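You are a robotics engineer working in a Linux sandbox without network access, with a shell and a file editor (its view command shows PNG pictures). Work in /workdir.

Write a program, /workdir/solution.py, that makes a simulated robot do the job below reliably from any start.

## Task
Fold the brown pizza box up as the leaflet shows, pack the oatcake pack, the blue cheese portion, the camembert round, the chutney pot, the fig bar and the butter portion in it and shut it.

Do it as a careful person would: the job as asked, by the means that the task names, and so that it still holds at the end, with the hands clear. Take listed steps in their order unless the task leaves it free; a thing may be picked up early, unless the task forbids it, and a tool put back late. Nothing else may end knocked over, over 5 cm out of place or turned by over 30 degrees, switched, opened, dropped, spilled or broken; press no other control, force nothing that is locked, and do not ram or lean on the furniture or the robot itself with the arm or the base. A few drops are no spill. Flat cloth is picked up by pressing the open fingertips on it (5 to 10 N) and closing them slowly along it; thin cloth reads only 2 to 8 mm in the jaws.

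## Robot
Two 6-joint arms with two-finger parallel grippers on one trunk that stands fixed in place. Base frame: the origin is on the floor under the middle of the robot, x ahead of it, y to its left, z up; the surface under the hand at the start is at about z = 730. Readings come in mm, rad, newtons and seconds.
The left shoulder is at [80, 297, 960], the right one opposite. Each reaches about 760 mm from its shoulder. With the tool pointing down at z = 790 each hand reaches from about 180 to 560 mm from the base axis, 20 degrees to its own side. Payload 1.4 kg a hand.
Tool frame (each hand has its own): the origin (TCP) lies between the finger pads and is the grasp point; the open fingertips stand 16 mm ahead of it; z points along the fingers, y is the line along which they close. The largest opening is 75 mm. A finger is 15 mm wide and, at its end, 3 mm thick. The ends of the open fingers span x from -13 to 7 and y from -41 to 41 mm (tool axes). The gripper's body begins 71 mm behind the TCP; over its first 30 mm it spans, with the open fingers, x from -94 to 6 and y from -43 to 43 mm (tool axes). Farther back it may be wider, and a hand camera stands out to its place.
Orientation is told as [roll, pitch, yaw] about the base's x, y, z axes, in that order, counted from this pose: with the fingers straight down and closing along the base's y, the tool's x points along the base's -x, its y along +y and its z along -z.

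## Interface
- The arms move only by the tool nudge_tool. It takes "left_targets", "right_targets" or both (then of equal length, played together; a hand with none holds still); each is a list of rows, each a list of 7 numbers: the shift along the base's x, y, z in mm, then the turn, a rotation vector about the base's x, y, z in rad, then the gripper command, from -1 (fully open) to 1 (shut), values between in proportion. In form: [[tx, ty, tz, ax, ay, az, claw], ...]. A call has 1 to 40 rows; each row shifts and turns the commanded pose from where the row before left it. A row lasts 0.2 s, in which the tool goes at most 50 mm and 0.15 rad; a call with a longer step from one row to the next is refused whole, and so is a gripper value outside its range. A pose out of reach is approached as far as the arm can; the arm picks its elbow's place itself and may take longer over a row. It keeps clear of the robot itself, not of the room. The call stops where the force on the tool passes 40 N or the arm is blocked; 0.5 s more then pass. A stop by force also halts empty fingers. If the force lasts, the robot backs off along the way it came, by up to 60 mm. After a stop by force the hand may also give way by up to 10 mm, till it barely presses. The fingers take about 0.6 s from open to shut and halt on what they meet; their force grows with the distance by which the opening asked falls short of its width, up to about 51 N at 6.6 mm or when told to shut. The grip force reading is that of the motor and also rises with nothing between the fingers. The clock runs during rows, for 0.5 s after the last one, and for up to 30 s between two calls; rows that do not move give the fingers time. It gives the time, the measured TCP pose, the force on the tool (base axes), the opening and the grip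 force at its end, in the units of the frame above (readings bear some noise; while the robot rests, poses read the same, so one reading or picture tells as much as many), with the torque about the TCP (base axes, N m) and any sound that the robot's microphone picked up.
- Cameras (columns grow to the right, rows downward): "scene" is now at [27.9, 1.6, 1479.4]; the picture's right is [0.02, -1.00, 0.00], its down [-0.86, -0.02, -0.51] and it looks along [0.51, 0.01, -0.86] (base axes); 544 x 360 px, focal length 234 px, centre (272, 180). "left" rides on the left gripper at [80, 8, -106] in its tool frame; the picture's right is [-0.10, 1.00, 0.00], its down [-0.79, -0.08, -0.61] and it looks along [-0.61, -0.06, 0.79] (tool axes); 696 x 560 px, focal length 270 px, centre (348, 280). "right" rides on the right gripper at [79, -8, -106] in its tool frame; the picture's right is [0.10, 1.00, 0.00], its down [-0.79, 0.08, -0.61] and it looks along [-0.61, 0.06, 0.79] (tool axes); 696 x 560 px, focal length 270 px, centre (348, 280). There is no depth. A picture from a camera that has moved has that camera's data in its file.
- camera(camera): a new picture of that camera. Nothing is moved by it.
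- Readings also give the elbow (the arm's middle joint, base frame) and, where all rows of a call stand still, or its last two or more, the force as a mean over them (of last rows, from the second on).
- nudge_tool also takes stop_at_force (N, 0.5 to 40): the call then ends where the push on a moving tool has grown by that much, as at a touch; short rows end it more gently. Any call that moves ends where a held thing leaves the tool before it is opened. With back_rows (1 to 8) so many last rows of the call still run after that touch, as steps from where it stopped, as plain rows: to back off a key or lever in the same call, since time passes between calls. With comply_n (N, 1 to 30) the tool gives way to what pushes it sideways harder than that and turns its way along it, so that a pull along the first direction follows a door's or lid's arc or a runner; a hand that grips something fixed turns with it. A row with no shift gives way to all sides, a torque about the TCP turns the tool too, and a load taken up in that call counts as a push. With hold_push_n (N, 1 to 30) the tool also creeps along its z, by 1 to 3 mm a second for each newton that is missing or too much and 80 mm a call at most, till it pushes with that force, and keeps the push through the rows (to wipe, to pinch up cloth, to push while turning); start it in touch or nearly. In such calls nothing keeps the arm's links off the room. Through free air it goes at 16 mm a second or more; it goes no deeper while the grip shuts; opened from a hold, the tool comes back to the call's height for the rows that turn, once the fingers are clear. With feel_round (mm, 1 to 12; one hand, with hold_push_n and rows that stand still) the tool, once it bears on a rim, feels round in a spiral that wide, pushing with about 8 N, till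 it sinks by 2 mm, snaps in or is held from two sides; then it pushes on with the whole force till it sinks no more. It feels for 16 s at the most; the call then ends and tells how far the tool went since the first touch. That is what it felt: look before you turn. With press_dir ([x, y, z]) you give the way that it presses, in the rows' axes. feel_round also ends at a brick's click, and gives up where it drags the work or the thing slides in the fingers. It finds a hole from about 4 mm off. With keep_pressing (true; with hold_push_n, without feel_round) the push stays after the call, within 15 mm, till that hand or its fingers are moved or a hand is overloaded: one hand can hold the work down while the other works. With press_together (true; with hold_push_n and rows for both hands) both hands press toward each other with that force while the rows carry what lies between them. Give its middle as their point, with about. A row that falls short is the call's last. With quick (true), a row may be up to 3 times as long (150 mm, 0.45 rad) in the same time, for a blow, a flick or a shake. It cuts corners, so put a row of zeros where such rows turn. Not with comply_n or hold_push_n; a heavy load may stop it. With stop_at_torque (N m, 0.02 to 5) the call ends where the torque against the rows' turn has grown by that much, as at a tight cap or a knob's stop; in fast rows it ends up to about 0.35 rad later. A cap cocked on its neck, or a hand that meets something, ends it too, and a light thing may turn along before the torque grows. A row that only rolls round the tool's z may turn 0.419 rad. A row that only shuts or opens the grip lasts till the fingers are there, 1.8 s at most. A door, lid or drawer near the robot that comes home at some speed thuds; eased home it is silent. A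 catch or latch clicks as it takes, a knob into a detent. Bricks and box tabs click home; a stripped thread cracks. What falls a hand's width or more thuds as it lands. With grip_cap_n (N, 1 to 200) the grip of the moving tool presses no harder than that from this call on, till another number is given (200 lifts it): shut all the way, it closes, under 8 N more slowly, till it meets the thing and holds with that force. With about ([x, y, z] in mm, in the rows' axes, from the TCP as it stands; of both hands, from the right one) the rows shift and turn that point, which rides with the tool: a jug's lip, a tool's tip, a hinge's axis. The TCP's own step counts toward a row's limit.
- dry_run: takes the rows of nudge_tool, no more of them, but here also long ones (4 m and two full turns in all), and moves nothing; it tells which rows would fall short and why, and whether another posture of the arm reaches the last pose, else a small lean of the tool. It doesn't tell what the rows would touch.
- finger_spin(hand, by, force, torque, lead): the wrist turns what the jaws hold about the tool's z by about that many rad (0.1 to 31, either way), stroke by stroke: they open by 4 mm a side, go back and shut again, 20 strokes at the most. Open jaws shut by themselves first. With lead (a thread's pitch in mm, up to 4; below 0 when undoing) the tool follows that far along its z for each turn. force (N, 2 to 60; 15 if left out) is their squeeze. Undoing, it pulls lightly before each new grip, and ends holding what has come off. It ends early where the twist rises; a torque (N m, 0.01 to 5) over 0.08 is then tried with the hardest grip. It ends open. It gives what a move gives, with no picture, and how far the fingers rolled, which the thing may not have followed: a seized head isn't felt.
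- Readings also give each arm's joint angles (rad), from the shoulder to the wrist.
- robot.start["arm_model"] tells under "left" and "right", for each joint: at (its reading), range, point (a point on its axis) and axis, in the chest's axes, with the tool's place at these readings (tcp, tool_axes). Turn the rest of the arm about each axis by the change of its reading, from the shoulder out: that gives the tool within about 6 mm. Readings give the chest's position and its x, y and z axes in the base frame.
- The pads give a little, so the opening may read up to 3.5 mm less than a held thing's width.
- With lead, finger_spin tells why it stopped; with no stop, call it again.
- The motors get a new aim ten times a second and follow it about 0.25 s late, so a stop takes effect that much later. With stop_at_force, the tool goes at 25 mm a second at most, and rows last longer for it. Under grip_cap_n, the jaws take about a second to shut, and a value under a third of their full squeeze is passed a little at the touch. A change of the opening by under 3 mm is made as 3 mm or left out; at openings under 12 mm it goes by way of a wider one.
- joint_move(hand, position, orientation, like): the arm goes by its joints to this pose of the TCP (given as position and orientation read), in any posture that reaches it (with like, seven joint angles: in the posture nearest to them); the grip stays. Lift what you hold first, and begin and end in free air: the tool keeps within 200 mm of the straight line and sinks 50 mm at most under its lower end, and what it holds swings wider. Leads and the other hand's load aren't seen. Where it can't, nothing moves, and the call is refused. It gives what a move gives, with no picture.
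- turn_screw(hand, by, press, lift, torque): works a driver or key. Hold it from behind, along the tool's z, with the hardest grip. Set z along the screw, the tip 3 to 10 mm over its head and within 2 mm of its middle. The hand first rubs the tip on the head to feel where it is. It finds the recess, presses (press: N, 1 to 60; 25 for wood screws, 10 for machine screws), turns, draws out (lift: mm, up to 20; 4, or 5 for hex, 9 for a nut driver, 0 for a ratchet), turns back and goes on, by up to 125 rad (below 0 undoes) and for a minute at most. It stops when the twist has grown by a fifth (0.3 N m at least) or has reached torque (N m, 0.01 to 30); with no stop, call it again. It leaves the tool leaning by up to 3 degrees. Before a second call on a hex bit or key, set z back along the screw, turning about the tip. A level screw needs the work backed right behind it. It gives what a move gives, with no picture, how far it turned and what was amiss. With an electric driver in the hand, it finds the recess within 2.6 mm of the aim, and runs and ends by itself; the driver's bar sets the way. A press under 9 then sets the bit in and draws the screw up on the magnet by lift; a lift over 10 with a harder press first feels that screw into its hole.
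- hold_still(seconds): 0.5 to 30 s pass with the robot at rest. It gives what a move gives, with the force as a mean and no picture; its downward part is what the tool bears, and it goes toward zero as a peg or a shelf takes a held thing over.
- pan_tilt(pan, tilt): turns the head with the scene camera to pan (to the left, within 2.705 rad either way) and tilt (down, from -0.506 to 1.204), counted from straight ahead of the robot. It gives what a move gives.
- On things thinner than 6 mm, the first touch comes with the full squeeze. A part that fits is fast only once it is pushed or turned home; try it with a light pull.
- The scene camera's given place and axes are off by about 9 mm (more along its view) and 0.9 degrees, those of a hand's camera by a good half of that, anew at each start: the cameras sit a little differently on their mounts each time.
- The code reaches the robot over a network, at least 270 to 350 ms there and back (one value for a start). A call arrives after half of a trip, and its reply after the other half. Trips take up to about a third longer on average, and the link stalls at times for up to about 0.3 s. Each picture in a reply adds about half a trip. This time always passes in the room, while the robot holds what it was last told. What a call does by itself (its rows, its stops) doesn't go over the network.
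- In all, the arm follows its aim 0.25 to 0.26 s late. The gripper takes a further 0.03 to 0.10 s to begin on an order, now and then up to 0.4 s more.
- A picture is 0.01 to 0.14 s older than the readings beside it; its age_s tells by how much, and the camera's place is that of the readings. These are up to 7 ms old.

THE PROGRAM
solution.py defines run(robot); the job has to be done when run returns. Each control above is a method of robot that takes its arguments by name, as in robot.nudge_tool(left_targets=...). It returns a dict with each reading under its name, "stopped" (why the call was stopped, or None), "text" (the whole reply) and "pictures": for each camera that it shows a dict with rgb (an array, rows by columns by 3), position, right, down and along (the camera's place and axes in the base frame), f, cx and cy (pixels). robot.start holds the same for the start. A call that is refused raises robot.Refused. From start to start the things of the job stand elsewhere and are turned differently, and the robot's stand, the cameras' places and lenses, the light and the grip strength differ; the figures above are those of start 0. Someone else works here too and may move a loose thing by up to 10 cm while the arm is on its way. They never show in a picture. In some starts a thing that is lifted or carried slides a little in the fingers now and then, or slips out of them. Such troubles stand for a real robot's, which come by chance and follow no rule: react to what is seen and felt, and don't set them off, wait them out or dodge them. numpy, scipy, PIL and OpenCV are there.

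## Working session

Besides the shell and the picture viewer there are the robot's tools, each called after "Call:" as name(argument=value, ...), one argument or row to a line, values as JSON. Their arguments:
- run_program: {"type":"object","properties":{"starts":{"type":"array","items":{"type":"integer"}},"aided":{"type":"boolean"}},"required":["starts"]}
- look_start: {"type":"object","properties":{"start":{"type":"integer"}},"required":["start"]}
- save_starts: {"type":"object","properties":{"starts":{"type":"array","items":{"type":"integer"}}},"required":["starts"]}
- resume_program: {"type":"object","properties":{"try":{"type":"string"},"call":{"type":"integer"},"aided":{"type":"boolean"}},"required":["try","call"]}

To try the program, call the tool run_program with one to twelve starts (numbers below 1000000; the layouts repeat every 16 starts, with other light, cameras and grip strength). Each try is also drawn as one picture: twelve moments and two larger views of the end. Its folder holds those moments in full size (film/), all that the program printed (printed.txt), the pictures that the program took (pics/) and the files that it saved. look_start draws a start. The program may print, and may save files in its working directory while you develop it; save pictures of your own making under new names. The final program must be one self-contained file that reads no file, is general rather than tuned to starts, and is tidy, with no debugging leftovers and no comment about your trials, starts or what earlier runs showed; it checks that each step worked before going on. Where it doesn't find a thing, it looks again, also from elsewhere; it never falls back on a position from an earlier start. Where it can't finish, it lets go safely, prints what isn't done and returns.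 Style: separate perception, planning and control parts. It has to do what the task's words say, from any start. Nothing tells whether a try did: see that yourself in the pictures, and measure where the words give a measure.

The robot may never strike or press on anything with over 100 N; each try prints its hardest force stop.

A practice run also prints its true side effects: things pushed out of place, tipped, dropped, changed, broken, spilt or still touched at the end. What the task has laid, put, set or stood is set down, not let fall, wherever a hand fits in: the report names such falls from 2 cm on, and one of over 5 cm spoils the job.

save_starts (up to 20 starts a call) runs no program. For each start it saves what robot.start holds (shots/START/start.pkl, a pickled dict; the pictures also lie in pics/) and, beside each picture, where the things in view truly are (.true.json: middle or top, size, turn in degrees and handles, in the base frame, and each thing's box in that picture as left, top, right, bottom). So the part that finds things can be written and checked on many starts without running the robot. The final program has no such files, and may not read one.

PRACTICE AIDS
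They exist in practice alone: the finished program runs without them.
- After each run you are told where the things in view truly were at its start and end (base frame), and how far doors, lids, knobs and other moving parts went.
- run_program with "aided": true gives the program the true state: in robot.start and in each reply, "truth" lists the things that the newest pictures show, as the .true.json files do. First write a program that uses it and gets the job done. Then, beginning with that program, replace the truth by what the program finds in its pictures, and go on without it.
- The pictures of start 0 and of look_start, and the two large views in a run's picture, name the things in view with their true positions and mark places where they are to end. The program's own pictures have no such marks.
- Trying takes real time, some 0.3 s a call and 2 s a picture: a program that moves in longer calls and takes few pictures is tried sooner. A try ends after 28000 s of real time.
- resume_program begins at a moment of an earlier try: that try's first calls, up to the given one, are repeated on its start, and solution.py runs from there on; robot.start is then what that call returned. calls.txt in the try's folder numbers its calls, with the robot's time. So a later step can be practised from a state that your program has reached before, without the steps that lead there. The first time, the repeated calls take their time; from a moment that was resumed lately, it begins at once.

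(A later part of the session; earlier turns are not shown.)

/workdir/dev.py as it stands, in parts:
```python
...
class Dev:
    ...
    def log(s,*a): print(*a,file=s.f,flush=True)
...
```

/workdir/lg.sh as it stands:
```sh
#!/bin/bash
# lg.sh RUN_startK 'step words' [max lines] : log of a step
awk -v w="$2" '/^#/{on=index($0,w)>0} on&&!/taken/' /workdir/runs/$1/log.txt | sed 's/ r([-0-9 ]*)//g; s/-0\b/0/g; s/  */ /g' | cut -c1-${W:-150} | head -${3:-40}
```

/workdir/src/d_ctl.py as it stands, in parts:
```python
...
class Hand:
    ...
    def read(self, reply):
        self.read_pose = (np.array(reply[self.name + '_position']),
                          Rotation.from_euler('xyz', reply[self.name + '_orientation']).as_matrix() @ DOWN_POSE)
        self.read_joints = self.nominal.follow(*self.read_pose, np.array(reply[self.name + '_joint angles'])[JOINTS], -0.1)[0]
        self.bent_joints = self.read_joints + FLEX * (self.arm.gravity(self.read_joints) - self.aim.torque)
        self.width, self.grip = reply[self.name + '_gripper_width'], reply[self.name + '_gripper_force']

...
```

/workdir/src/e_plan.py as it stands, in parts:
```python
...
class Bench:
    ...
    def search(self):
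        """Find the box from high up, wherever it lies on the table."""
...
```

```bash
cd /workdir; grep '^#' runs/060_start51/log.txt | cut -c1-60 | head -30; for s in 57 51 49 63 60; do echo == $s; W=130 ./lg.sh 060_start$s "front strip" 40 | grep -v "^#\|look" | sed 's/\[.*//' ; done
```

```text
# find the things n=0 t=0 cpu=1
# fold the near side up n=9 t=22 cpu=5
# fold the near side up n=16 t=42 cpu=6
# fold the near side up n=24 t=60 cpu=6
# fold the near side up n=32 t=79 cpu=7
# fold the near side up n=39 t=109 cpu=7
# fold the far side up n=41 t=110 cpu=7
# fold the far side up n=48 t=129 cpu=7
# fold the far side up n=52 t=140 cpu=8
# fold the far side up n=60 t=161 cpu=8
# fold the far side up n=67 t=190 cpu=8
# turn the near ears in n=69 t=192 cpu=9
# turn the near ears in n=85 t=261 cpu=10
# lift the front strip n=89 t=272 cpu=10
# lift the front strip n=97 t=295 cpu=11
# lift the front strip n=105 t=315 cpu=11
# lift the front strip n=114 t=337 cpu=12
# turn the far ears in n=116 t=339 cpu=12
# turn the far ears in n=120 t=352 cpu=12
# turn the far ears in n=136 t=426 cpu=13
# roll the front wall n=140 t=436 cpu=14
# roll the front wall n=175 t=529 cpu=15
# fold the flap n=212 t=625 cpu=16
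# fold the flap n=216 t=638 cpu=16
# fold the flap n=224 t=658 cpu=16
# fold the flap n=233 t=680 cpu=16
# fold the flap n=242 t=712 cpu=17
# fold the near wing n=244 t=714 cpu=17
# fold the near wing n=251 t=734 cpu=17
# fold the near wing n=256 t=746 cpu=17
== 57
 138 391s R(-20 254 79) e(-4 3 1) f(0 -1 1) w60 g0 | 
 = inner 0 (true 0) over 0
 > lift inner 14 36
 140 394s R(-16 133 23) e(0 -4 0) f(0 0 0) w74 g0 | 
 141 396s R(-16 136 23) e(0 -2 0) f(0 0 0) w74 g0 | 
 142 399s R(-15 137 3) e(1 0 0) f(0 -2 -19) w73 g0 | 
 143 400s R(-16 141 2) e(0 3 -1) f(0 -9 -20) w63 g14 | 
 144 405s R(-13 149 4) e(3 11 1) f(0 -4 -14) w46 g8 | rim=17 inner=22 
 145 408s R(-12 143 75) e(4 6 0) f(-1 -1 2) w75 g0 | rim=3 inner=6 
 146 410s R(-19 253 79) e(-3 2 1) f(0 0 0) w60 g0 | 
 = inner 4 (true 6) over 0
 > lift inner 14 36
 148 414s R(-16 134 23) e(0 -4 0) f(0 0 0) w73 g0 | 
 149 415s R(-19 136 19) e(-3 -2 -4) f(0 0 1) w73 g0 | 
 150 416s R(-18 137 20) e(-2 -1 -3) f(0 0 1) w73 g0 | 
 151 420s R(-15 139 3) e(1 1 0) f(0 -2 -19) w72 g0 | 
 152 421s R(-16 143 1) e(0 6 -2) f(0 -9 -21) w61 g14 | 
 153 426s R(-14 147 4) e(2 10 1) f(0 -4 -15) w43 g15 | rim=12 inner=39 
 154 429s R(-12 143 74) e(4 6 -1) f(-1 -1 2) w75 g0 | rim=3 inner=14 
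 155 431s R(-18 254 79) e(-2 3 1) f(0 0 1) w60 g0 | 
 = inner 12 (true 14) over 0
== 51
 90 277s R(-18 252 81) e(-2 1 3) f(0 0 0) w60 g0 | 
 = inner 0 (true 0) over 0
 > lift inner 14 36
 92 281s R(-15 135 23) e(1 -3 0) f(0 0 -1) w73 g0 | 
 93 282s R(-15 136 23) e(1 -2 0) f(0 0 0) w73 g0 | 
 94 285s R(-13 138 2) e(3 0 -1) f(0 -2 -20) w73 g0 | 
 95 286s R(-13 140 2) e(3 3 -1) f(0 -8 -21) w65 g14 | 
 96 292s R(-10 145 3) e(6 8 0) f(-1 -3 -13) w38 g0 | rim=4 
 97 295s R(-9 143 77) e(7 6 2) f(-1 -1 1) w75 g0 | 
 98 297s R(-16 252 81) e(0 0 3) f(0 0 -1) w60 g0 | 
 = inner 1 (true 0) over 0
 > lift inner 14 36
 100 301s R(-14 135 23) e(2 -3 0) f(0 0 -1) w74 g0 | 
 101 302s R(-15 136 23) e(1 -1 0) f(0 0 -1) w74 g0 | 
 102 305s R(-13 138 2) e(3 1 -1) f(0 -2 -20) w73 g0 | 
 103 307s R(-14 141 1) e(2 3 -2) f(0 -8 -20) w63 g14 | 
 104 312s R(-11 147 4) e(5 10 1) f(0 -4 -13) w47 g8 | rim=24 inner=21 
 105 315s R(-10 144 78) e(6 6 3) f(-1 -1 1) w75 g0 | rim=5 inner=5 
 106 317s R(-18 251 81) e(-2 0 3) f(0 0 1) w60 g0 | 
 = inner 4 (true 5) over 0
 > roll_up inner 7 52 7
 108 321s R(-15 141 23) e(1 -4 0) f(0 0 -1) w74 g0 | 
 109 323s R(-15 143 23) e(1 -2 0) f(0 0 -1) w74 g0 | 
 110 325s R(-13 145 1) e(3 0 -2) f(0 -1 -19) w74 g0 | 
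 111 327s R(-12 145 1) e(4 -2 -2) f(0 -2 -17) w57 g14 | 
 112 330s R(-11 151 2) e(5 3 -1) f(0 0 -15) w48 g11 | rim=17 inner=18 
 113 334s R(-11 155 9) e(5 8 6) f(-1 -1 -13) w37 g9 | rim=14 inner=56 
 114 337s R(-11 152 76) e(5 5 1) f(-1 -1 1) w68 g0 | rim=6 inner=26 
 115 339s R(-18 252 80) e(-2 1 2) f(0 0 0) w60 g0 | 
 = inner 27 (true 26) over 0
== 49
 90 270s R(-20 254 80) e(-4 2 2) f(0 0 1) w60 g0 | 
 = inner 0 (true 0) over 0
 > lift inner 14 36
 92 274s R(-17 134 23) e(-1 -4 0) f(0 0 0) w74 g0 | 
 93 275s R(-19 134 21) e(-3 -3 -2) f(0 1 1) w74 g0 | 
 94 276s R(-14 137 22) e(2 0 -1) f(0 0 0) w74 g0 | 
 95 279s R(-15 138 0) e(1 0 -3) f(0 -2 -18) w73 g0 | 
 96 280s R(-16 144 -2) e(0 6 -5) f(0 -9 -19) w60 g10 | 
 97 285s R(-15 138 -1) e(1 1 -4) f(-1 -1 -15) w35 g0 | 
 98 288s R(-12 143 75) e(4 5 0) f(-1 -1 1) w75 g0 | 
 99 290s R(-19 252 79) e(-3 1 1) f(0 0 1) w60 g0 | 
 = inner -1 (true -1) over 0
 > lift inner 14 36
 101 294s R(-16 134 24) e(0 -3 1) f(0 0 0) w74 g0 | 
 102 295s R(-17 137 23) e(-1 -1 0) f(0 0 0) w74 g0 | 
 103 298s R(-16 139 0) e(0 1 -3) f(0 -2 -19) w74 g0 | 
 104 300s R(-17 144 -2) e(-1 6 -5) f(0 -9 -19) w60 g8 | 
 105 304s R(-16 137 -1) e(0 0 -4) f(0 -1 -15) w36 g0 | 
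 106 307s R(-12 142 75) e(4 4 0) f(-1 -1 2) w75 g0 | 
 107 309s R(-20 252 80) e(-4 1 2) f(0 0 2) w60 g0 | 
 = inner -1 (true -1) over 0
 > lift inner 14 36
 109 313s R(-17 135 23) e(-1 -3 0) f(0 0 0) w73 g0 | 
 110 314s R(-16 137 22) e(0 0 -1) f(0 0 0) w73 g0 | 
 111 317s R(-16 138 0) e(0 1 -3) f(0 -2 -17) w72 g0 | 
 112 319s R(-17 145 -2) e(-1 7 -5) f(0 -9 -19) w59 g13 | 
 113 324s R(-16 143 1) e(0 5 -2) f(0 -3 -14) w44 g12 | rim=10 inner=30 
 114 327s R(-14 142 73) e(2 4 -2) f(0 -1 2) w75 g0 | rim=0 inner=9 
 115 329s R(-19 253 78) e(-3 1 0) f(0 0 1) w60 g0 | 
 = inner 7 (true 9) over 0
 > roll_up inner 10 52 7
 117 332s R(-16 140 23) e(0 -5 0) f(0 1 0) w74 g0 | 
== 63
 115 325s R(-20 255 81) e(-4 4 3) f(0 -1 0) w60 g0 | 
 = inner 0 (true 0) over 0
 > lift inner 14 36
 117 329s R(-15 138 23) e(1 1 0) f(0 0 -2) w73 g0 | 
 118 332s R(-14 139 4) e(2 2 1) f(0 -2 -22) w73 g0 | 
 119 333s R(-15 143 2) e(1 6 -1) f(0 -9 -21) w61 g14 | 
 120 338s R(-11 148 4) e(5 10 1) f(0 -5 -14) w48 g7 | rim=18 inner=24 
 121 341s R(-15 141 76) e(1 3 1) f(0 -1 1) w75 g0 | rim=3 inner=6 
 122 343s R(-19 252 80) e(-3 0 2) f(0 0 1) w60 g0 | 
 = inner 5 (true 6) over 0
 > roll_up inner 8 52 7
 124 347s R(-15 142 22) e(1 -3 -1) f(0 0 0) w74 g0 | 
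 125 349s R(-16 143 22) e(0 -1 -1) f(0 0 0) w74 g0 | 
 126 351s R(-15 145 2) e(1 1 -1) f(0 -1 -19) w74 g0 | 
 127 353s R(-13 147 2) e(3 -1 -1) f(0 -2 -17) w57 g5 | 
 128 356s R(-11 152 3) e(5 5 0) f(0 0 -15) w48 g10 | rim=14 inner=22 
 129 360s R(-11 157 12) e(5 9 9) f(-1 -1 -14) w34 g10 | rim=8 inner=64 
 130 363s R(-11 154 77) e(5 7 2) f(-1 -1 0) w68 g0 | rim=5 inner=30 
 131 366s R(-18 252 80) e(-2 0 2) f(0 0 0) w60 g0 | 
 = inner 28 (true 30) over 0
== 60
 124 361s R(-20 256 81) e(-4 5 3) f(0 0 -1) w60 g0 | 
 = inner 0 (true 0) over 0
 > lift inner 14 36
 126 365s R(-15 138 24) e(1 0 1) f(0 0 -2) w74 g0 | 
 127 368s R(-15 140 2) e(1 2 -1) f(0 -2 -20) w73 g0 | 
 128 369s R(-15 143 1) e(1 5 -2) f(0 -9 -19) w62 g15 | 
 129 374s R(-13 150 4) e(3 13 1) f(0 -6 -12) w47 g9 | rim=21 inner=21 
 130 377s R(-12 145 78) e(4 7 3) f(-1 -1 1) w75 g0 | rim=4 inner=4 
 131 379s R(-20 252 82) e(-4 0 4) f(0 0 2) w60 g0 | 
 = inner 3 (true 4) over 0
 > lift inner 14 36
 133 384s R(-17 136 24) e(-1 -1 1) f(0 0 -1) w74 g0 | 
 134 386s R(-15 140 1) e(1 2 -2) f(0 -2 -19) w73 g0 | 
 135 388s R(-16 144 0) e(0 6 -3) f(0 -9 -20) w60 g13 | 
 136 393s R(-14 148 4) e(2 10 1) f(0 -6 -12) w45 g8 | rim=18 inner=30 
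 137 396s R(-11 147 78) e(6 9 3) f(-1 -1 -1) w75 g0 | rim=4 inner=10 
 138 398s R(-18 252 82) e(-2 1 4) f(0 0 0) w60 g0 | 
 = inner 8 (true 10) over 0
 > roll_up inner 11 52 7
 140 402s R(-14 144 25) e(2 -1 2) f(0 0 -2) w73 g0 | 
 141 405s R(-17 146 0) e(-1 1 -3) f(0 -1 -18) w73 g0 | 
 142 407s R(-15 148 1) e(1 0 -2) f(0 -2 -16) w54 g10 | 
 143 410s R(-15 156 3) e(1 8 0) f(0 -2 -12) w44 g8 | rim=12 inner=28 
 144 413s R(-16 156 11) e(0 9 8) f(-1 -2 -13) w34 g10 | inner=67 
 145 417s R(-14 155 76) e(2 8 1) f(0 -1 1) w68 g0 | rim=5 inner=32 
 146 418s R(-20 255 81) e(-4 4 3) f(1 0 0) w60 g0 | 
 = inner 29 (true 32) over 0
```

```bash
cd /workdir; cat src/f_pack.py
```

```text
def finger_outline(width):
    """Points on the outside of the fingers, the gripper's body and its camera, in the tool frame."""
    zs = np.linspace(-65, 16, 12)
    lows, thicks = (np.interp(zs, [-65, -45, -15, 0, 16], v) for v in ([-94, -55, -30, -18, -6], [30, 20, 8, 5, 3]))
    points = [(x, s * (width / 2 + y), z) for z, low, thick in zip(zs, lows, thicks) for x, y in ((low, 2), (7, thick)) for s in (-1, 1)]
    return np.array(points + [(x, y, z) for x, z in ((-94, -71), (10, -71), (106, -104)) for y in (-50, 0, 50)])


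class Grasp:
    """A way to take a food: the hand, whether the jaws span its length, and how far the fingers slant."""

    def __init__(self, food, hand, lengthwise, pitch):
        self.food, self.hand, self.lengthwise, self.pitch = food, hand, lengthwise, pitch
        self.span = food.length if lengthwise else food.width

    def poses(self, place, floor):
        """Fingertip poses that hold the food at a place, each with its cost."""
        hand, centre = self.hand, np.r_[place[:2], floor + self.food.height / 2]
        bearing = hand.bearing(centre)
        headings = bearing + np.array([0, -30, 30, -60, 60]) if self.food.round else place[2] + 90 * self.lengthwise + np.array([0, 180])
        for heading in headings:
            for lean in (0, 5, 10, 15):
                R = turn(turn(UP, bearing) @ EY, -lean) @ turn(UP, heading) @ turn(EY, -self.pitch) @ DOWN_POSE
                low = 1 + 7 * abs(R[2, 0]) + self.span / 2 * abs(R[2, 1])
                tip = np.r_[place[:2], floor + low] + (15 * R[2, 0] + 3) * unit(R[:, 0] * [1, 1, 0])
                if hand.reaches(tip, R) and hand.reaches(np.r_[tip[:2], TABLE + HOVER], R):
                    yield lean ** 2 / 20 + abs((heading - bearing + 180) % 360 - 180) / 90, tip, R
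                    break

    def pick(self):
        return min(self.poses(self.food.place, self.food.floor), key=lambda p: p[0], default=(np.inf,))

    def put(self, frame, slot):
        options = []
        for cost, tip, R in self.poses(np.r_[frame.at(*slot, 0)[:2], frame.place[2] + 90], TABLE + CARD):
            x, y, z = frame.local(tip + (finger_outline(self.span + 9) - tip_offset(0, 0)) @ R.T).T
            inside = np.minimum(92.5 - abs(x), np.minimum(89 - y, y + 94))
            room = min(inside[(z < 54) & (inside > -25)].min(), ((z + 1.4 * (y + 99)) / 1.7)[y < -99].min(initial=99))
            options.append((cost + max(5 - room, 0) ** 2 / 12, tip, R))
        return min(options, key=lambda p: p[0], default=(np.inf,))


class Packer:
    """Moves the foods from the tray into the box."""

    SLOTS = [(51, -39), (0, -39), (51, 33), (-51, -39), (0, 33), (-51, 33)]

    def __init__(self, bench):
        self.bench, self.body = bench, bench.body
        self.packed = []

    def grasps(self, food):
        for hand in self.body.hands:
            for lengthwise in (True,) if food.round else (True, False):
                for pitch in (5, 15, 25, 33, 41, 50):
                    grasp = Grasp(food, hand, lengthwise, pitch)
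                    cost = grasp.pick()[0] + abs(pitch - 15) / 15 + (not lengthwise) + 2 * (hand is self.bench.right)
                    if cost < np.inf:
                        yield cost, grasp

    def plan(self, loose):
        """Share the free slots out among the loose foods; gives (grasp, slot) pairs, the farthest slot first."""
        frame = self.bench.frame
        taken = np.array([frame.local(np.r_[food.place[:2], TABLE])[:2] for food in self.packed] + [(999, 999)])
        free = sorted(self.SLOTS, key=lambda slot: -norm((taken - slot) / (51, 72), axis=1).min())[:len(loose)]
        table = []
        for food in loose:
            grasps = sorted(self.grasps(food), key=lambda g: g[0])
            table.append([])
            for slot in free:
                best = (1e3, None)
                for cost, grasp in grasps:
                    if cost < best[0]:
                        best = min(best, (cost + grasp.put(frame, slot)[0], grasp), key=lambda g: g[0])
                table[-1].append(best)
        pairs = zip(*linear_sum_assignment([[cost for cost, _ in row] for row in table]))
        return sorted([(table[i][k][1], free[k]) for i, k in pairs if table[i][k][1]], key=lambda p: self.SLOTS.index(p[1]))

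    def sight(self, hand, food, reach):
        """Measure a food's place anew from where the hand is."""
        return not self.bench.seek_foods(self.bench.food_shot(hand), [food], spots_around(food.place, reach, 4), 0.44)

    def take(self, grasp):
        bench, hand, food = self.bench, grasp.hand, grasp.food
        bench.park(self.body.other(hand))
        for _ in range(3):
            before, pose = food.place.copy(), grasp.pick()[1:]
            if not pose:
                raise Interrupted('out of reach')
            bench.travel(hand, np.r_[pose[0][:2], TABLE + HOVER], pose[1], 75)
            if not self.sight(hand, food, 16):
                food.place = None
                raise Interrupted('food not where expected')
            if norm(food.place[:2] - before[:2]) < 12:
                break
        pose = grasp.pick()[1:]
        if not pose:
            raise Interrupted('out of reach')
        tip, R = pose
        hand.go(tip + 28 * UP, R, min(grasp.span + 19, 75), speed=90)
        hand.rest(1)
        self.body.settle(hand, cap=200)
        hand.go(tip, speed=40)
        hand.go(force=-1.5 * UP)
        hand.rest(1)
        hand.go(width=grasp.span, squeeze=SHUT)
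        hand.rest(9)
        self.body.play(cap=5)
        if not hand.holds(grasp.span - 6, grasp.span + 6):
            raise Interrupted('missed the food')
        hand.aim.width = hand.width

    def stow(self, grasp, slot):
        bench, hand, food = self.bench, grasp.hand, grasp.food
        for last in (False, False, True):
            try:
                _, tip, R = grasp.put(bench.frame, slot)
                bench.travel(hand, np.r_[tip[:2], TABLE + HOVER], R)
                bench.look(hand)
                tip, R = grasp.put(bench.frame, slot)[1:] or (tip, R)
                hand.go(tip + 30 * UP, R, speed=70)
                hand.rest(1)
                self.body.settle(hand)
                hand.go(tip, speed=35)
                hand.go(force=-2 * UP)
                hand.rest(2)
                self.body.play()
                break
            except Interrupted:
                hand.cancel()
                if last or not hand.holds(grasp.span - 6, grasp.span + 6):
                    raise
        bench.let_go(hand, hand.width + 10)
        food.place, food.floor = np.r_[bench.frame.at(*slot, 0)[:2], bench.frame.place[2] + 90], TABLE + CARD
        self.packed.append(food)

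    def take_stock(self):
        """See from above which foods lie in the box."""
        bench, missing = self.bench, self.bench.foods
        bench.park(bench.right)
        for spot, heading in (((-20, 30, 130), -45), ((10, 60, 110), -90), ((-20, 0, 110), -10)):
            if missing is bench.foods or any(food in self.packed for food in missing):
                shot = bench.inspect(bench.left, spot, heading)
                spots = [bench.frame.at(*spot, 0)[:2] for spot in spots_around((0, 0), 76, 4)]
                for food in missing:
                    food.floor = TABLE + CARD
                missing = bench.seek_foods(shot, missing, np.array(spots), 0.48)
        self.packed = [food for food in bench.foods if food not in missing]
        return missing

    def pack(self):
        loose = self.take_stock()
        if not loose:
            return True
        lost = self.bench.scout(loose)
        for grasp, slot in self.plan([food for food in loose if food not in lost]):
            self.take(grasp)
            self.stow(grasp, slot)


def job(bench, folder, packer):
    """The steps in their order: what each one does, its method, and how often it may be tried."""
    return [('find the things', bench.survey, 3), ('fold the near side up', folder.near_side, 16),
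            ('fold the far side up', folder.far_side, 14), ('turn the near ears in', folder.near_ears, 6),
            ('lift the front strip', folder.front_edge, 8), ('turn the far ears in', folder.far_ears, 6),
            ('roll the front wall', folder.front_wall, 4),
            ('fold the flap', folder.flap, 12), ('fold the near wing', folder.near_wing, 14),
            ('fold the far wing', folder.far_wing, 14), ('raise the back wall', folder.back_wall, 5),
            ('pack the foods', packer.pack, 10), ('shut the lid', folder.shut, 3)]


def work(bench, steps):
    for index, (_, step, tries) in enumerate(steps):
        if not bench.persist(step, tries):
            print('Not done:', '; '.join(name for name, *_ in steps[index:]))
            break
    else:
        print('The box is folded, packed and shut.')
    bench.persist(bench.stand_clear, 3)


def run(robot):
    bench = Bench(robot)
    work(bench, job(bench, Folder(bench), Packer(bench)))
```

```bash
cd /workdir; for r in 057_start11 ; do echo == $r; W=110 ./lg.sh $r "roll" 40 | grep "rim\|inner\|EXTRA" | grep -v look| sed 's/\[.*//' | head -22; done; for d in runs/05[2-8]_* runs/060_*; do python3 - $d <<'E'
import sys,re
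d=sys.argv[1]
try: L=open(d+'/log.txt').read().split('\n')
except: sys.exit()
A=dict(rim=0,inner=0); mx=dict(A); pre=None; on=False; seq=[]
for l in L:
    if l.startswith('# roll') and pre is None: pre=(dict(A),dict(mx)); on=True; mx=dict(rim=0,inner=0); continue
    if l.startswith('#') and on: break
    if '|' not in l: continue
    ch=False
    for k in A:
        m=re.search(r' %s=(-?\d+)'%k,l.split('|')[1])
        if m: A[k]=int(m.group(1)); mx[k]=max(mx[k],A[k]); ch=True
    if on and ch: seq.append(f"{A['rim']}/{A['inner']}")
if pre and seq: print(d[5:],'rest %d/%d max %d/%d ->'%(pre[0]['rim'],pre[0]['inner'],pre[1]['rim'],pre[1]['inner']),' '.join(seq[:11]))
E
done
```

```text
== 057_start11
 EXTRA 111 left hand out of reach, approached as far as the arm can row 18 (row 18: the arm would meet the rob
 111 330s L(-82 140 8) e(-2 -6 5) f(1 1 -13) w50 g0 R(0 -71 90) e(0 -1 -2) f(0 0 0) w60 g0 | rim=4 inner=17 NS
 front=0.4 rim=4.1 inner=17.0 NS=77.6 FS=86.2 NFE=80.8 FFE=89.4
 front=0.1 rim=4.6 inner=17.0 NS=89.5 NFE=81.2
 front=0.1 rim=4.7 inner=17.0 NS=89.5 NFE=81.2
 132 396s L(-6 193 4) e(-1 6 -2) f(0 -3 -2) w0 g38 | rim=7 
 front=0.0 rim=6.6 inner=18.4 NS=89.5 NFE=81.2 FFE=89.2
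 133 398s L(-6 172 45) e(-1 -2 -5) f(0 -2 0) w0 g37 | front=16 rim=15 inner=30 
 front=16.3 rim=15.3 inner=29.7 NS=89.9 NFE=81.4 FFE=89.2
 134 400s L(-6 143 72) e(-1 4 -8) f(-1 -2 1) w0 g38 | front=44 inner=32 NFE=86 
 front=43.7 rim=16.9 inner=32.4 NS=89.3 NFE=85.9 FFE=89.2
 136 404s L(-7 145 71) e(-2 6 -9) f(-1 -1 3) w0 g37 R(-97 -49 24) e(0 -3 1) f(0 1 -20) w2 g51 | inner=28 
052_start11 rest 4/17 max 23/44 -> 8/20 17/33 14/28 21/97 30/119 35/125 15/70
052_start15 rest 2/21 max 15/48 -> 17/45 13/38 21/98 33/120 42/125 24/106 17/106 17/110 17/112
052_start3 rest 3/21 max 18/50 -> 17/45 15/41 12/96 16/119 30/125 27/128 14/74
052_start6 rest 3/17 max 19/46 -> 20/44 20/42 18/42 23/118 57/123 57/120 32/73
053_start11 rest 0/0 max 0/0 -> 4/17 8/20 17/32 17/34 17/32 14/28 14/31 20/39 25/46 25/57 25/69
054_start11 rest 0/0 max 0/0 -> 4/17 8/20 15/30 15/26 15/29 20/38 29/48 29/66 29/75 29/86 29/96
055_start11 rest 0/0 max 0/0 -> 0/4 4/10 19/34 19/32 14/26 20/36 34/43 60/43 76/43 96/43 96/50
056_start11 rest 0/0 max 0/0 -> 5/17 5/14
057_start11 rest 0/0 max 0/0 -> 4/17 7/17 15/30 15/32 15/28 15/30 18/35 26/46 44/52 62/52 86/52
058_start32 rest 1/15 max 22/55 -> 5/15 5/19 5/21 16/42 16/45 18/105 11/140 18/137 39/129 56/123 59/120
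058_start33 rest -2/18 max 8/59 -> -2/20 -2/24 9/47 9/44 9/49 9/116 53/125 59/120 57/123 60/120 57/123
058_start35 rest 0/24 max 16/71 -> 0/26 2/26 2/35
058_start37 rest 3/23 max 18/57 -> 13/43 13/46 16/137 57/122 59/120 57/122 59/120 57/122 60/120 34/73
058_start41 rest 2/22 max 14/66 -> 2/25 11/52 13/62 7/40 -2/6 -2/8 4/26
060_start48 rest 2/21 max 19/64 -> 8/38 8/30 14/52 17/126 57/122 59/120 34/72 34/56
060_start49 rest 1/22 max 10/59 -> 6/40 6/34 6/29 6/34 10/46 14/59 16/74 16/84 16/90 54/124 59/120
060_start50 rest 3/21 max 21/63 -> 10/39 10/30 16/52 18/128 56/123 59/120 57/122 60/120 57/122 60/120 34/70
060_start51 rest 4/19 max 24/56 -> 12/35 12/28 12/31 20/47 26/58 30/71 30/88 30/114 57/122 60/120 58/122
060_start53 rest 2/19 max 24/59 -> 6/19 12/33 15/37 12/28 12/30 20/46 26/58 31/71 31/86 28/123 57/123
060_start54 rest 0/22 max 14/57 -> 6/37 6/26 14/51 20/120 56/123 60/120 57/122 59/120 57/122 60/120 33/71
060_start57 rest 3/14 max 17/39 -> 11/25 11/22 6/16 9/16 12/23 14/27 24/38 42/38 59/38 75/38 97/40
060_start58 rest 1/22 max 13/66 -> 6/42 6/32 10/38 20/69 54/124 59/120 34/70
060_start59 rest 4/20 max 22/63 -> 11/38 11/30 13/42 18/55 24/67 24/77 24/87 57/122 59/120 57/122 59/120
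060_start60 rest 3/21 max 21/67 -> 3/24 10/39 12/32 16/56 16/121 8/64
060_start62 rest 3/22 max 15/59 -> 8/36 10/28 14/49 17/133 57/122 60/120 57/122 60/120 33/71 33/58
060_start63 rest 2/21 max 18/64 -> 9/40 9/37 6/30 6/32 9/37 16/56 20/67 20/84 20/101 18/124 56/124
```

```bash
cd /workdir; sed -n '/^ *165 /,/^ *176 /p' runs/060_start49/log.txt | cut -c1-170 | head -16; ls runs/060_start49 runs/060_start49/film; cat rp.py | head -50
```

```text
  165 484s L(3 93 60) e(8 -9 18) r(-3 -2 -1) f(-0 -5 -3) w0 g46 R(-95 -47 24) e(-2 -3 -0) r(0 1 -3) f(-0 4 -23) w2 g60 |  [405 -201 -3]
  166 look35 r ok 0.90/35 (400 -199 -3) err(-5 2 -0)  |  [405 -201 -3]
  167 486s L(-4 89 76) e(1 -11 18) r(-3 -2 -1) f(-1 -1 1) w22 g1 |  [405 -201 -3]
  168 487s L(-4 84 83) e(1 -8 15) r(-3 -1 -1) f(-0 -4 -2) w31 g2 |  [405 -201 -3]
  169 489s L(-3 79 83) e(2 -1 11) r(-1 -1 -0) f(0 -7 -3) w38 g0 | inner=34 [405 -201 -3]
  170 491s L(-4 69 78) e(1 0 12) r(-2 0 -0) f(1 -8 -7) w41 g0 | rim=10 inner=46 NFE=94 FFE=94 [405 -201 -3]
  171 493s L(-4 63 70) e(1 -1 13) r(-1 -0 -0) f(1 -7 -8) w41 g0 | rim=14 inner=59 [405 -201 -3]
  172 495s L(-4 62 60) e(1 -1 13) r(-1 -0 -0) f(0 -5 -8) w38 g0 | rim=16 inner=74 NFE=97 FFE=97 [405 -201 -3]
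  173 496s L(-4 64 55) e(1 -4 21) r(-2 -1 -0) f(0 -2 -8) w34 g2 | inner=84 [405 -201 -3]
  174 498s L(-2 71 54) e(3 -6 28) r(-2 -1 -0) f(2 -1 -13) w30 g2 | inner=90 NFE=90 FFE=90 [405 -201 -3]
 > seat_tabs 12
  175 502s L(-3 94 29) e(2 -2 18) r(-0 -1 0) f(1 -3 -5) w8 g60 | rim=54 inner=124 [405 -200 -3]
  176 504s L(-3 95 8) e(2 -1 2) r(0 -1 0) f(0 -1 -18) w9 g12 | rim=59 inner=120 [405 -199 -3]
runs/060_start49:
calls.txt
film
film.png
log.txt
pics
points.pkl
printed.txt
shots.pkl
solution.py

runs/060_start49/film:
00_0s.png
01_32s.png
02_71s.png
03_103s.png
04_140s.png
05_221s.png
06_280s.png
07_403s.png
08_502s.png
09_624s.png
10_869s.png
11_945s.png
"""replay logged shots: from rp import *; S=shots('052_start12'); B,sh,d=load(run,k)"""
import pickle,glob,numpy as np,cv2,os
exec(''.join(open(f).read() for f in sorted(glob.glob('/workdir/src/*.py'))))
from functools import lru_cache
START=pickle.load(open('/workdir/shots/3/start.pkl','rb')); ARMS={h:Arm(START,h) for h in('left','right')}
@lru_cache(None)
def shots(run): return pickle.load(open(f'/workdir/runs/{run}/shots.pkl','rb'))
def picfile(run,k):
    d=shots(run)[k]; fs=sorted(glob.glob(f'/workdir/runs/{run}/pics/*.png')); fs=[f for f in fs if not os.path.basename(f).startswith('000')]
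    return fs[k+len(fs)-len(shots(run))]
def load(run,k):
    d=shots(run)[k]; pic=dict(d['pic'],rgb=cv2.imread(picfile(run,k))[...,::-1].copy())
    sh=Shot(pic,d['name'],ARMS[d['name']],d['read'],d['joints'],d['width'],d['other_spheres']); sh.mount,sh.mount_axes=d['mount'],d['mount_axes']
    B=Belief(ARMS); B.mean,B.cov=d['mean'].copy(),d['cov'].astype(float); B.cov=(B.cov+B.cov.T)/2+1e-9*np.eye(len(B.cov)); sh.mask_robot(*B.camera(sh)[:2]); return B,sh,d
def overlay(B,sh,mean,im=None,col=(255,0,0),ignore=()):
    im=sh.rgb.copy() if im is None else im; e=Edges(B.camera(sh,mean)[0],mean[B.PLACE],mean[B.ANGLES],ignore)
    for u,v in e.pixels:
        if abs(u)<2000 and abs(v)<2000: cv2.circle(im,(int(round(u)),int(round(v))),1,col,-1)
    return im
def sheet(ims,name,cols=2,scale=1,flip=True):
    ims=[cv2.resize(i[::-1,::-1] if flip else i,None,fx=scale,fy=scale,interpolation=cv2.INTER_AREA) for i in ims]; ims+=[0*ims[0]]*(-len(ims)%cols)
    cv2.imwrite(name,np.vstack([np.hstack(ims[i:i+cols]) for i in range(0,len(ims),cols)])[...,::-1])
```

```bash
cd /workdir; awk '/^# fold the near wing/{on=1} on' runs/060_start57/log.txt | sed 's/ r([-0-9 ]*)//g; s/-0\b/0/g; s/  */ /g' | grep -v "taken" | cut -c1-140 | awk '/^#/{c++} c<=3 || /^#/ || /INTERR|FAILED| = /' | head -75; grep site runs/060_start*/log.txt | sed 's/runs.060_start//; s/.log.txt//' | tr '\n' ';'
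```

```text
# fold the near wing n=235 t=677 cpu=16
 236 682s R(-160 -257 78) e(0 0 0) f(0 1 2) w60 g0 | [417 -190 0]
 237 look43 r ok 0.83/52 (411 -189 0) err(-6 1 0) | [417 -190 0]
 = near wing 0 (true 0) over 0
 > lift near wing
 238 685s R(-75 -256 21) e(-3 1 -2) f(0 0 1) w69 g0 | [417 -190 0]
 239 686s R(-73 -255 21) e(-1 2 -2) f(0 0 1) w69 g0 | [417 -190 0]
 240 690s R(-80 -252 0) e(-8 5 -3) f(3 -2 -28) w69 g0 | [417 -190 0]
 STOP 241 stopped in row 2 (right hand): the force on the tool passed its limit at 40 N (the readings are from after the stop); the commande
 241 691s R(-81 -255 3) e(-10 2 0) f(9 0 -24) w64 g0 | [416 -190 0]
 INTERRUPTED lift stopped in row 2 (right hand): the force on the tool passed ['lift:1347', 'play:930']
 > free_hands
 > withdraw right
 242 694s R(-120 -251 76) e(-6 2 -1) f(0 0 3) w75 g0 | [417 -190 0]
 > regain right
 243 695s | [417 -190 0]
# fold the near wing n=243 t=695 cpu=16
 244 697s R(-159 -257 78) e(1 0 0) f(0 -1 -3) w60 g0 | [417 -190 0]
 245 look44 r ok 0.87/70 (409 -192 0) err(-8 -2 0) | [417 -190 0]
 = near wing 15 (true 0) over 0
 > roll_up near wing 15
 246 701s R(-84 -255 21) e(-2 2 -2) f(0 0 -2) w66 g0 | [417 -190 0]
 247 702s R(-83 -256 21) e(-2 1 -2) f(0 0 0) w66 g0 | [417 -190 0]
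 248 705s R(-88 -253 0) e(-7 4 -3) f(0 0 -21) w66 g0 | [417 -190 0]
 249 707s R(-84 -254 3) e(0 3 0) f(3 -1 -22) w41 g0 | [417 -191 0]
 250 710s R(-88 -255 3) e(-3 2 0) f(-1 0 -15) w22 g0 | [416 -191 0]
 251 712s R(-90 -256 4) e(-5 1 1) f(-1 0 -11) w0 g0 | [415 -192 -1]
 252 716s R(-87 -258 76) e(-2 -1 1) f(1 0 -3) w68 g0 | [415 -191 -1]
# fold the near wing n=252 t=716 cpu=16
 253 718s R(-158 -256 78) e(-1 1 0) f(1 -1 -3) w60 g0 | [415 -191 -1]
 254 look45 r ok 0.82/65 (406 -193 -1) err(-9 -2 0) | [415 -191 -1]
 = near wing 15 (true 1) over 0
 > lift near wing
 255 722s R(-75 -255 21) e(-3 2 -2) f(1 0 -2) w69 g0 | [415 -191 -1]
 256 723s R(-74 -256 21) e(-2 1 -2) f(0 0 -1) w69 g0 | [415 -191 -1]
 257 724s R(-74 -256 21) e(-2 1 -2) f(0 0 0) w69 g0 | [415 -191 -1]
 258 727s R(-80 -253 1) e(-8 4 -2) f(4 -2 -29) w68 g0 | [415 -191 -1]
 259 729s R(-81 -255 2) e(-9 2 -1) f(9 0 -23) w50 g1 | [414 -192 -1]
 260 733s R(-88 -255 4) e(-16 2 1) f(3 1 -16) w38 g17 | NW=30 [414 -192 -1]
 261 736s R(-68 -261 79) e(4 -4 4) f(0 0 -1) w75 g0 | NW=10 [414 -192 -1]
# fold the near wing n=261 t=736 cpu=16
 = near wing 21 (true 10) over 0
# fold the near wing n=265 t=747 cpu=17
 = near wing 20 (true 10) over 0
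# fold the near wing n=269 t=759 cpu=17
 = near wing 20 (true 10) over 0
# fold the near wing n=273 t=770 cpu=17
 = near wing 20 (true 10) over 0
# fold the near wing n=277 t=782 cpu=17
 = near wing 20 (true 10) over 0
# fold the near wing n=281 t=793 cpu=17
 = near wing 20 (true 10) over 0
# fold the near wing n=285 t=805 cpu=17
 = near wing 20 (true 10) over 0
# fold the near wing n=289 t=817 cpu=18
 = near wing 20 (true 10) over 0
# fold the near wing n=293 t=828 cpu=18
 = near wing 20 (true 10) over 0
# fold the near wing n=297 t=840 cpu=18
 = near wing 20 (true 10) over 0
# fold the near wing n=301 t=851 cpu=18
 = near wing 20 (true 10) over 0
 FAILED fold the near wing
# fold the far wing n=307 t=872 cpu=18
 = far wing 0 (true 0) over 0
# fold the far wing n=314 t=891 cpu=19
 = far wing 8 (true 4) over 0
 INTERRUPTED roll_up stopped in row 11 (right hand): the arm was blocked (hand on ['roll_up:1366', 'play:930']
# fold the far wing n=323 t=913 cpu=19
 = far wing 9 (true 6) over 0
# fold the far wing n=330 t=932 cpu=19
 = far wing 15 (true 9) over 0
 INTERRUPTED roll_up stopped in row 11 (right hand): the arm was blocked (hand on ['roll_up:1366', 'play:930']
# fold the far wing n=339 t=955 cpu=20
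 = far wing 14 (true 10) over 0
48: site 290 638 54;49: site 238 585 -57;50: site 340 724 123;51: site 242 559 68;53: site 194 544 55;54: site 340 691 -9;57: site 242 601 -54;58: site 240 538 -65;59: site 242 596 39;60: site 338 695 94;62: site 342 689 75;63: site 342 709 112;
```

```bash
cd /workdir; awk '/^# fold the near wing n=261/{on=1} on' runs/060_start57/log.txt | sed 's/ r([-0-9 ]*)//g; s/-0\b/0/g; s/  */ /g' | cut -c1-140 | head -12; cat src/b_see.py | sed -n 150,395p
```

```text
# fold the near wing n=261 t=736 cpu=16
 262 738s R(-154 -258 80) e(-1 -1 2) f(0 -1 -1) w60 g0 | [414 -192 -1]
 263 look46 r ok 0.83/65 (406 -193 -1) err(-8 -1 0) | [414 -192 -1]
 = near wing 21 (true 10) over 0
 > carry (412 -189 0)
 > grip_side near side 20 1
 264 744s R(-98 20 24) e(-4 0 1) f(1 -1 -3) w2 g57 | [406 -191 -1]
 265 747s R(-91 22 75) e(3 2 -1) f(-1 0 2) w40 g0 | NS=92 [411 -189 0]
# fold the near wing n=265 t=747 cpu=17
 266 750s R(-160 -258 80) e(-1 -1 2) f(1 -2 -4) w60 g0 | [411 -189 0]
 267 look47 r ok 0.85/66 (404 -190 -1) err(-7 -1 -1) NS-8 NW+10 | [411 -189 0]
 = near wing 20 (true 10) over 0
        length = norm(self.stroke, axis=1, keepdims=True) + 1e-9
        taps = (self.stroke * np.clip(6 * length, 3, 14) / length)[:, None] * np.linspace(-1, 1, 9)[:, None]
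        profile = lookup(shot.grey, line[:, :, None] + taps[:, None]).mean(2)
        clear = lookup(shot.clear, line) > 0.5
        slope = gaussian_filter1d(profile, 1.7, order=1) * 6
        sharp = abs(slope) - 0.7 * abs(gaussian_filter1d(profile, 8, order=1)) * 6
        sharp *= np.where(self.darkens[:, None] & (slope > 0), 0.25, 1)
        valley = gaussian_filter1d(profile, 8) - gaussian_filter1d(profile, 3.2)
        valley -= 2.5 * abs(gaussian_filter1d(profile, 6, order=1))
        strength = np.where(self.soft[:, None], valley / 0.012, sharp / 0.05)
        peak = (strength > np.roll(strength, 1, 1)) & (strength >= np.roll(strength, -1, 1)) & (strength > 0) & clear
        self.peaks = (peak * strength ** 2 / (1 + strength ** 2))[:, 16:-16]
        self.clear = clear[:, 16:-16]
        return self

    def support(self, blur):
        """For each sample and offset: how much edge lies near, and where its middle is."""
        offsets = np.arange(self.peaks.shape[1]) - self.peaks.shape[1] // 2
        weight, moment = (gaussian_filter1d(v, blur, mode='constant') * blur * 2.5 for v in (self.peaks, self.peaks * offsets))
        return weight, moment / (weight + 1e-9)

    def gradient(self):
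        """How many steps each sample moves across itself for a twist (turn, shift) of its panel."""
        camera = self.camera
        slant = ((self.pixels - camera.centre) * self.normal).sum(1, keepdims=True)
        push = np.c_[camera.f * self.normal, -slant] @ camera.axes.T / (self.depth * self.step)[:, None]
        return np.c_[cross(self.points, push), push]


def evidence(weight, clear):
    """Log odds that a sample lies on an edge of the box."""
    return np.log(0.35 + 2.6 * np.minimum(weight, 1)) * clear


def twists(points, axes):
    return np.c_[axes, cross(points, axes)]


class Belief:
    """Gaussian estimate of the arms' errors, the box's place and its creases.

    For each arm: joint offsets (6) and gains (6), tilt and shift of its foot (6), turn and shift of its
    camera (6). JITTER is the error of a single picture's camera pose."""

    ARM = {'right': slice(0, 24), 'left': slice(24, 48)}
    PLACE, ANGLES, JITTER = slice(48, 51), slice(51, 51 + len(NAMES)), slice(-6, None)

    def __init__(self, arms):
        self.arms = arms
        self.jitter = np.array([rad(0.15)] * 3 + [0.5] * 3)
        self.cov = np.diag(np.r_[np.ones(51), np.full(len(NAMES), 1e-3), self.jitter] ** 2)
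        self.mean = np.zeros(len(self.cov))
        for name, where in self.ARM.items():
            arm = arms[name]
            p, _, points, axes = arm.chain(arm.solve(arm.middle, DOWN_POSE))
            root = np.diag(np.r_[rad([0.9] * 3 + [2.6] * 3), [0.009] * 6, rad([0.3, 0.5, 0.3]), [3.5] * 3, [rad(0.4)] * 3, [4.5] * 3])
            root[15:18, :6] = -cross(axes, p - points).T @ root[:6, :6]
            self.cov[where, where] = root @ root.T
            self.mean[where][13] = rad(-0.8)
        self.random, self.mount_checks = np.random.default_rng(0), dict.fromkeys(arms, 0)

    place = property(lambda self: self.mean[self.PLACE])
    angles = property(lambda self: self.mean[self.ANGLES])

    def true_arm(self, name, mean=None):
        """The arm as it truly stands, with the offsets and gains of its joints."""
        errors = (self.mean if mean is None else mean)[self.ARM[name]]
        return self.arms[name].moved(errors[12:15], errors[15:18]), errors[:6].copy(), errors[6:12].copy()

    def angle(self, name):
        return self.angles[NAMES.index(name)]

    def reset(self, where, values, spread):
        self.mean[where] = values
        self.cov[where, :] = self.cov[:, where] = 0
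        index = np.arange(len(self.mean))[where]
        self.cov[index, index] = np.square(spread)

    def set_angle(self, name, value, spread):
        self.reset(self.ANGLES.start + NAMES.index(name), value, spread)

    def loosen(self, shift, yaw):
        """The box may have moved by about this much."""
        self.cov[self.PLACE, self.PLACE] += np.diag([shift, shift, yaw]) ** 2

    def camera(self, shot, mean=None):
        """The camera's estimated pose, the tool's, and the twists of the camera by the state's parts."""
        mean = self.mean if mean is None else mean
        mount = mean[self.ARM[shot.name]][18:] + mean[self.JITTER]
        arm, offsets, gains = self.true_arm(shot.name, mean)
        swing = shot.joints - arm.home
        p, R, points, axes = arm.chain(shot.joints + offsets + gains * swing)
        camera = Camera(shot.picture, p + R @ (shot.mount + mount[3:]), R @ spin(mount[:3]) @ shot.mount_axes)
        joints, still = twists(points, axes), np.zeros((3, 3))
        moves = np.r_[joints, joints * swing[:, None], twists(arm.middle, np.eye(3)), np.c_[still, np.eye(3)],
                      twists(camera.position, R.T), np.c_[still, R.T]]
        return camera, (p, R), moves

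    def check_mount(self, shot):
        """Learn how a camera sits on its hand from where its first pictures show the open fingertips."""
        def camera(mount):
            return Camera(shot.picture, shot.mount + mount[3:], spin(mount[:3]) @ shot.mount_axes)

        if shot.width < 55 or self.mount_checks[shot.name] >= 6:
            return
        where = np.arange(len(self.mean))[self.ARM[shot.name]][18:]
        for finger in (-1, 1):
            mount, tip, J = self.mean[where], tip_offset(finger, shot.width) + 5 * EX, np.zeros((2, len(self.mean)))
            offset, quality = fingertip_offset(shot, camera(mount), finger)
            pixels = np.array([camera(mount + step).project(tip)[0] for step in np.eye(7, 6, -1) * 1e-4])
            J[:, where] = (pixels[1:] - pixels[0]).T / 1e-4
            weight = np.linalg.inv(J @ self.cov @ J.T + 3 * np.eye(2))
            if quality > 0.45 and offset @ weight @ offset < 16:
                gain = self.cov @ J.T @ weight
                self.mean, self.cov = self.mean + gain @ offset, self.cov - gain @ J @ self.cov
                self.mount_checks[shot.name] += 1

    def jacobian(self, shot, edges, mean):
        gradient, moves = edges.gradient(), self.camera(shot, mean)[2]
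        J = np.zeros((len(gradient), len(mean)))
        J[:, self.ARM[shot.name]] = -gradient @ moves.T
        J[:, self.JITTER] = -gradient @ moves[18:].T
        J[:, self.PLACE] = np.c_[gradient[:, 3:5], gradient @ rad(twists(edges.shifts[:1], UP[None])[0])]
        hinges, axes = (np.einsum('nij,nj->ni', edges.turns, [getattr(p, k) for p in PANELS.values()]) for k in ('hinge', 'axis'))
        creases = gradient @ rad(twists(hinges + edges.shifts, axes)).T * RIDES[edges.panel]
        J[:, self.ANGLES.start + 1:self.ANGLES.stop] = creases[:, 1:]
        return J

    def match(self, shot, mean, spread, tries, ignore=()):
        """Slide the edge model onto the picture from many starting points around `mean`.

        `spread` scales their scatter. Gives the best one's score, state and covariance, and the share of
        the edges in view that were found."""
        edges = Edges(self.camera(shot, mean)[0], mean[self.PLACE], mean[self.ANGLES], ignore)
        if len(edges.points) < 10:
            return -np.inf, mean, self.cov, 0.0
        root = np.linalg.cholesky(self.cov + 1e-12 * np.eye(len(mean)))
        J = self.jacobian(shot, edges, mean) @ root
        inside = (abs(edges.pixels - edges.camera.centre) < edges.camera.centre + 20).all(1)
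        basis = np.linalg.svd(J * inside[:, None], full_matrices=False)[2][:12]
        A, prior = J @ basis.T, np.linalg.solve(root, self.mean - mean)
        width = np.median(norm(A[inside], axis=1)) * spread if inside.any() else 0
        reach = int(np.clip(4 * width, 14, 130))
        edges.trace(shot, reach)
        states = self.random.normal(size=(tries, len(basis))) * spread * (np.arange(tries) > 0)[:, None]
        rows, outer = np.arange(len(A)), (A[:, :, None] * A[:, None]).reshape(len(A), -1)
        for blur in np.repeat([b for b in (12, 7, 4) if b < 0.6 * width] + [2.5, 1.7], 3):
            weight, middle = edges.support(blur)
            index = np.clip(np.rint(states @ A.T).astype(int) + reach, 0, 2 * reach)
            trust = weight[rows, index] / (weight[rows, index] + 0.25) / (blur + 1) ** 2 * inside
            information = (trust @ outer).reshape(tries, len(basis), -1) + np.eye(len(basis))
            states = np.linalg.solve(information, ((trust * middle[rows, index]) @ A + basis @ prior)[..., None])[..., 0]
        index = np.clip(np.rint(states @ A.T).astype(int) + reach, 0, 2 * reach)
        scores = evidence(weight[rows, index], edges.clear[rows, index]).sum(1) - ((states - basis @ prior) ** 2).sum(1)
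        best = scores.argmax()
        state = prior + basis.T @ (states[best] - basis @ prior)
        cov = root @ (np.eye(len(mean)) + basis.T @ (np.linalg.inv(information[best]) - np.eye(len(basis))) @ basis) @ root.T
        seen = edges.clear[rows, index[best]]
        found = (weight[rows, index[best]][seen] > 0.3).sum() / max(seen.sum(), 25)
        return scores[best], mean + root @ state, cov, found

    def settle(self, shot, mean, spread=1.2, tries=150, ignore=()):
        for k in range(3):
            score, mean, cov, found = self.match(shot, mean, spread * (1, 0.25, 0)[k], (tries, 20, 1)[k], ignore)
        return score, mean, cov, found

    def accept(self, score, mean, cov, found):
        if found < 0.55 or score < 8:
            return False
        self.mean, self.cov = mean, cov
        self.reset(self.JITTER, 0, self.jitter)
        for arm in self.ARM.values():
            self.cov[arm, arm] += np.diag([rad(0.02)] * 6 + [0] * 9 + [0.1] * 3 + [0] * 6) ** 2
        return True

    def rough_places(self, shot, xs, ys, yaws, ignore, count=4):
        """The likeliest places of the box on a grid, by the picture's edges of each direction."""
        maps = []
        for heading in np.arange(12) * 15:
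            u, v = np.meshgrid(np.arange(-9, 10), np.arange(-9, 10))
            along, across = u * cos(heading) + v * sin(heading), v * cos(heading) - u * sin(heading)
            bell = np.exp(-along ** 2 / 40 - across ** 2 / 4.5)
            kernels = (bell * across, bell * (across ** 2 - (bell * across ** 2).sum() / bell.sum()))
            step, valley = (cv2.filter2D(shot.grey, -1, (2 * k / abs(k).sum()).astype('f4')) for k in kernels)
            for strength in (abs(step) / 0.05, np.maximum(valley - 0.5 * abs(step), 0) / 0.02):
                near = cv2.dilate(strength ** 2 / (1 + strength ** 2) * shot.clear, np.ones((9, 9)))
                maps.append((near - cv2.GaussianBlur(near, (0, 0), 16)) * shot.clear)
        maps, camera, results = np.array(maps), self.camera(shot)[0], []
        shifts = np.array([(x, y, 0) for x in xs for y in ys])
        for yaw in yaws:
            edges = Edges(camera, (xs.mean(), ys.mean(), yaw), self.angles, ignore)
            points = edges.points[::2] + (shifts - shifts.mean(0))[:, None]
            pixels = camera.project(points)[0]
            stroke = camera.project(points + edges.along[::2])[0] - pixels
            layer = np.rint(deg(np.arctan2(stroke[..., 1], stroke[..., 0])) / 15).astype(int) % 12 * 2 + edges.soft[::2]
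            u, v = np.clip(pixels, 0, np.array(shot.grey.shape[::-1]) - 1).astype(int).T
            results.append(np.c_[shifts[:, :2], np.full(len(shifts), yaw), maps[layer.T, v, u].sum(0)])
        results, places = np.concatenate(results), []
        for _ in range(count):
            places.append(results[results[:, 3].argmax(), :3])
            results = results[(abs(results[:, :3] - places[-1]) > (20, 20, 7)).any(1)]
        return places

    def find(self, shot, xs, ys, yaws, doubtful=()):
        """Search a wide area for the box; tells whether it was found."""
        shot.mask_robot(*self.camera(shot)[:2])
        results, mean, cov, ignore = [], self.mean, self.cov, riders(doubtful)
        for place in self.rough_places(shot, xs, ys, yaws, ignore):
            self.mean, self.cov = mean.copy(), cov.copy()
            self.reset(self.PLACE, place, (25, 25, 5))
            results.append(self.settle(shot, self.mean, 0.6, 400, ignore))
        self.mean, self.cov = mean, cov
        return self.accept(*max(results, key=lambda r: r[0]))

    def scan(self, shot, mean, name, angles):
        """The angle at which a panel's cut edges fit the picture best, and their evidence; a view edge on counts little."""
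        camera, scores = self.camera(shot, mean)[0], []
        for angle in angles:
            trial = mean[self.ANGLES].copy()
            trial[NAMES.index(name)] = angle
            edges = Edges(camera, mean[self.PLACE], trial, only=name)
            scores.append(edges.telling @ evidence(edges.trace(shot, 8).support(3.0)[0][:, 8], edges.clear[:, 8]) if len(edges.points) else 0)
        return angles[np.argmax(scores)], max(scores)

    def track(self, shot, unknown=None, doubtful=()):
        """Update from a picture; tells whether the box was recognised.

        `unknown` maps panels to the range in which their angle is sought; `doubtful` ones are left out."""
        shot.mask_robot(*self.camera(shot)[:2])
        ignore, cov = riders([*(unknown or {}), *doubtful]), self.cov.copy()
        fit = self.settle(shot, self.mean, ignore=ignore)
        if fit[3] < 0.72:
            self.loosen(20, 5)
            wider = self.settle(shot, self.mean, 1.0, 600, ignore)
            if wider[0] > fit[0] + 8:
                fit = wider
            else:
                self.cov = cov
        if unknown and fit[3] > 0.45:
            mean = fit[1]
            for name, (low, high) in unknown.items():
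                angle, _ = self.scan(shot, mean, name, np.arange(low, high + 1, 2.5))
                self.set_angle(name, angle, 4)
                mean[self.ANGLES.start + NAMES.index(name)] = angle
            fit = self.settle(shot, mean, 0.1, 20, riders(doubtful))
        return self.accept(*fit)
```

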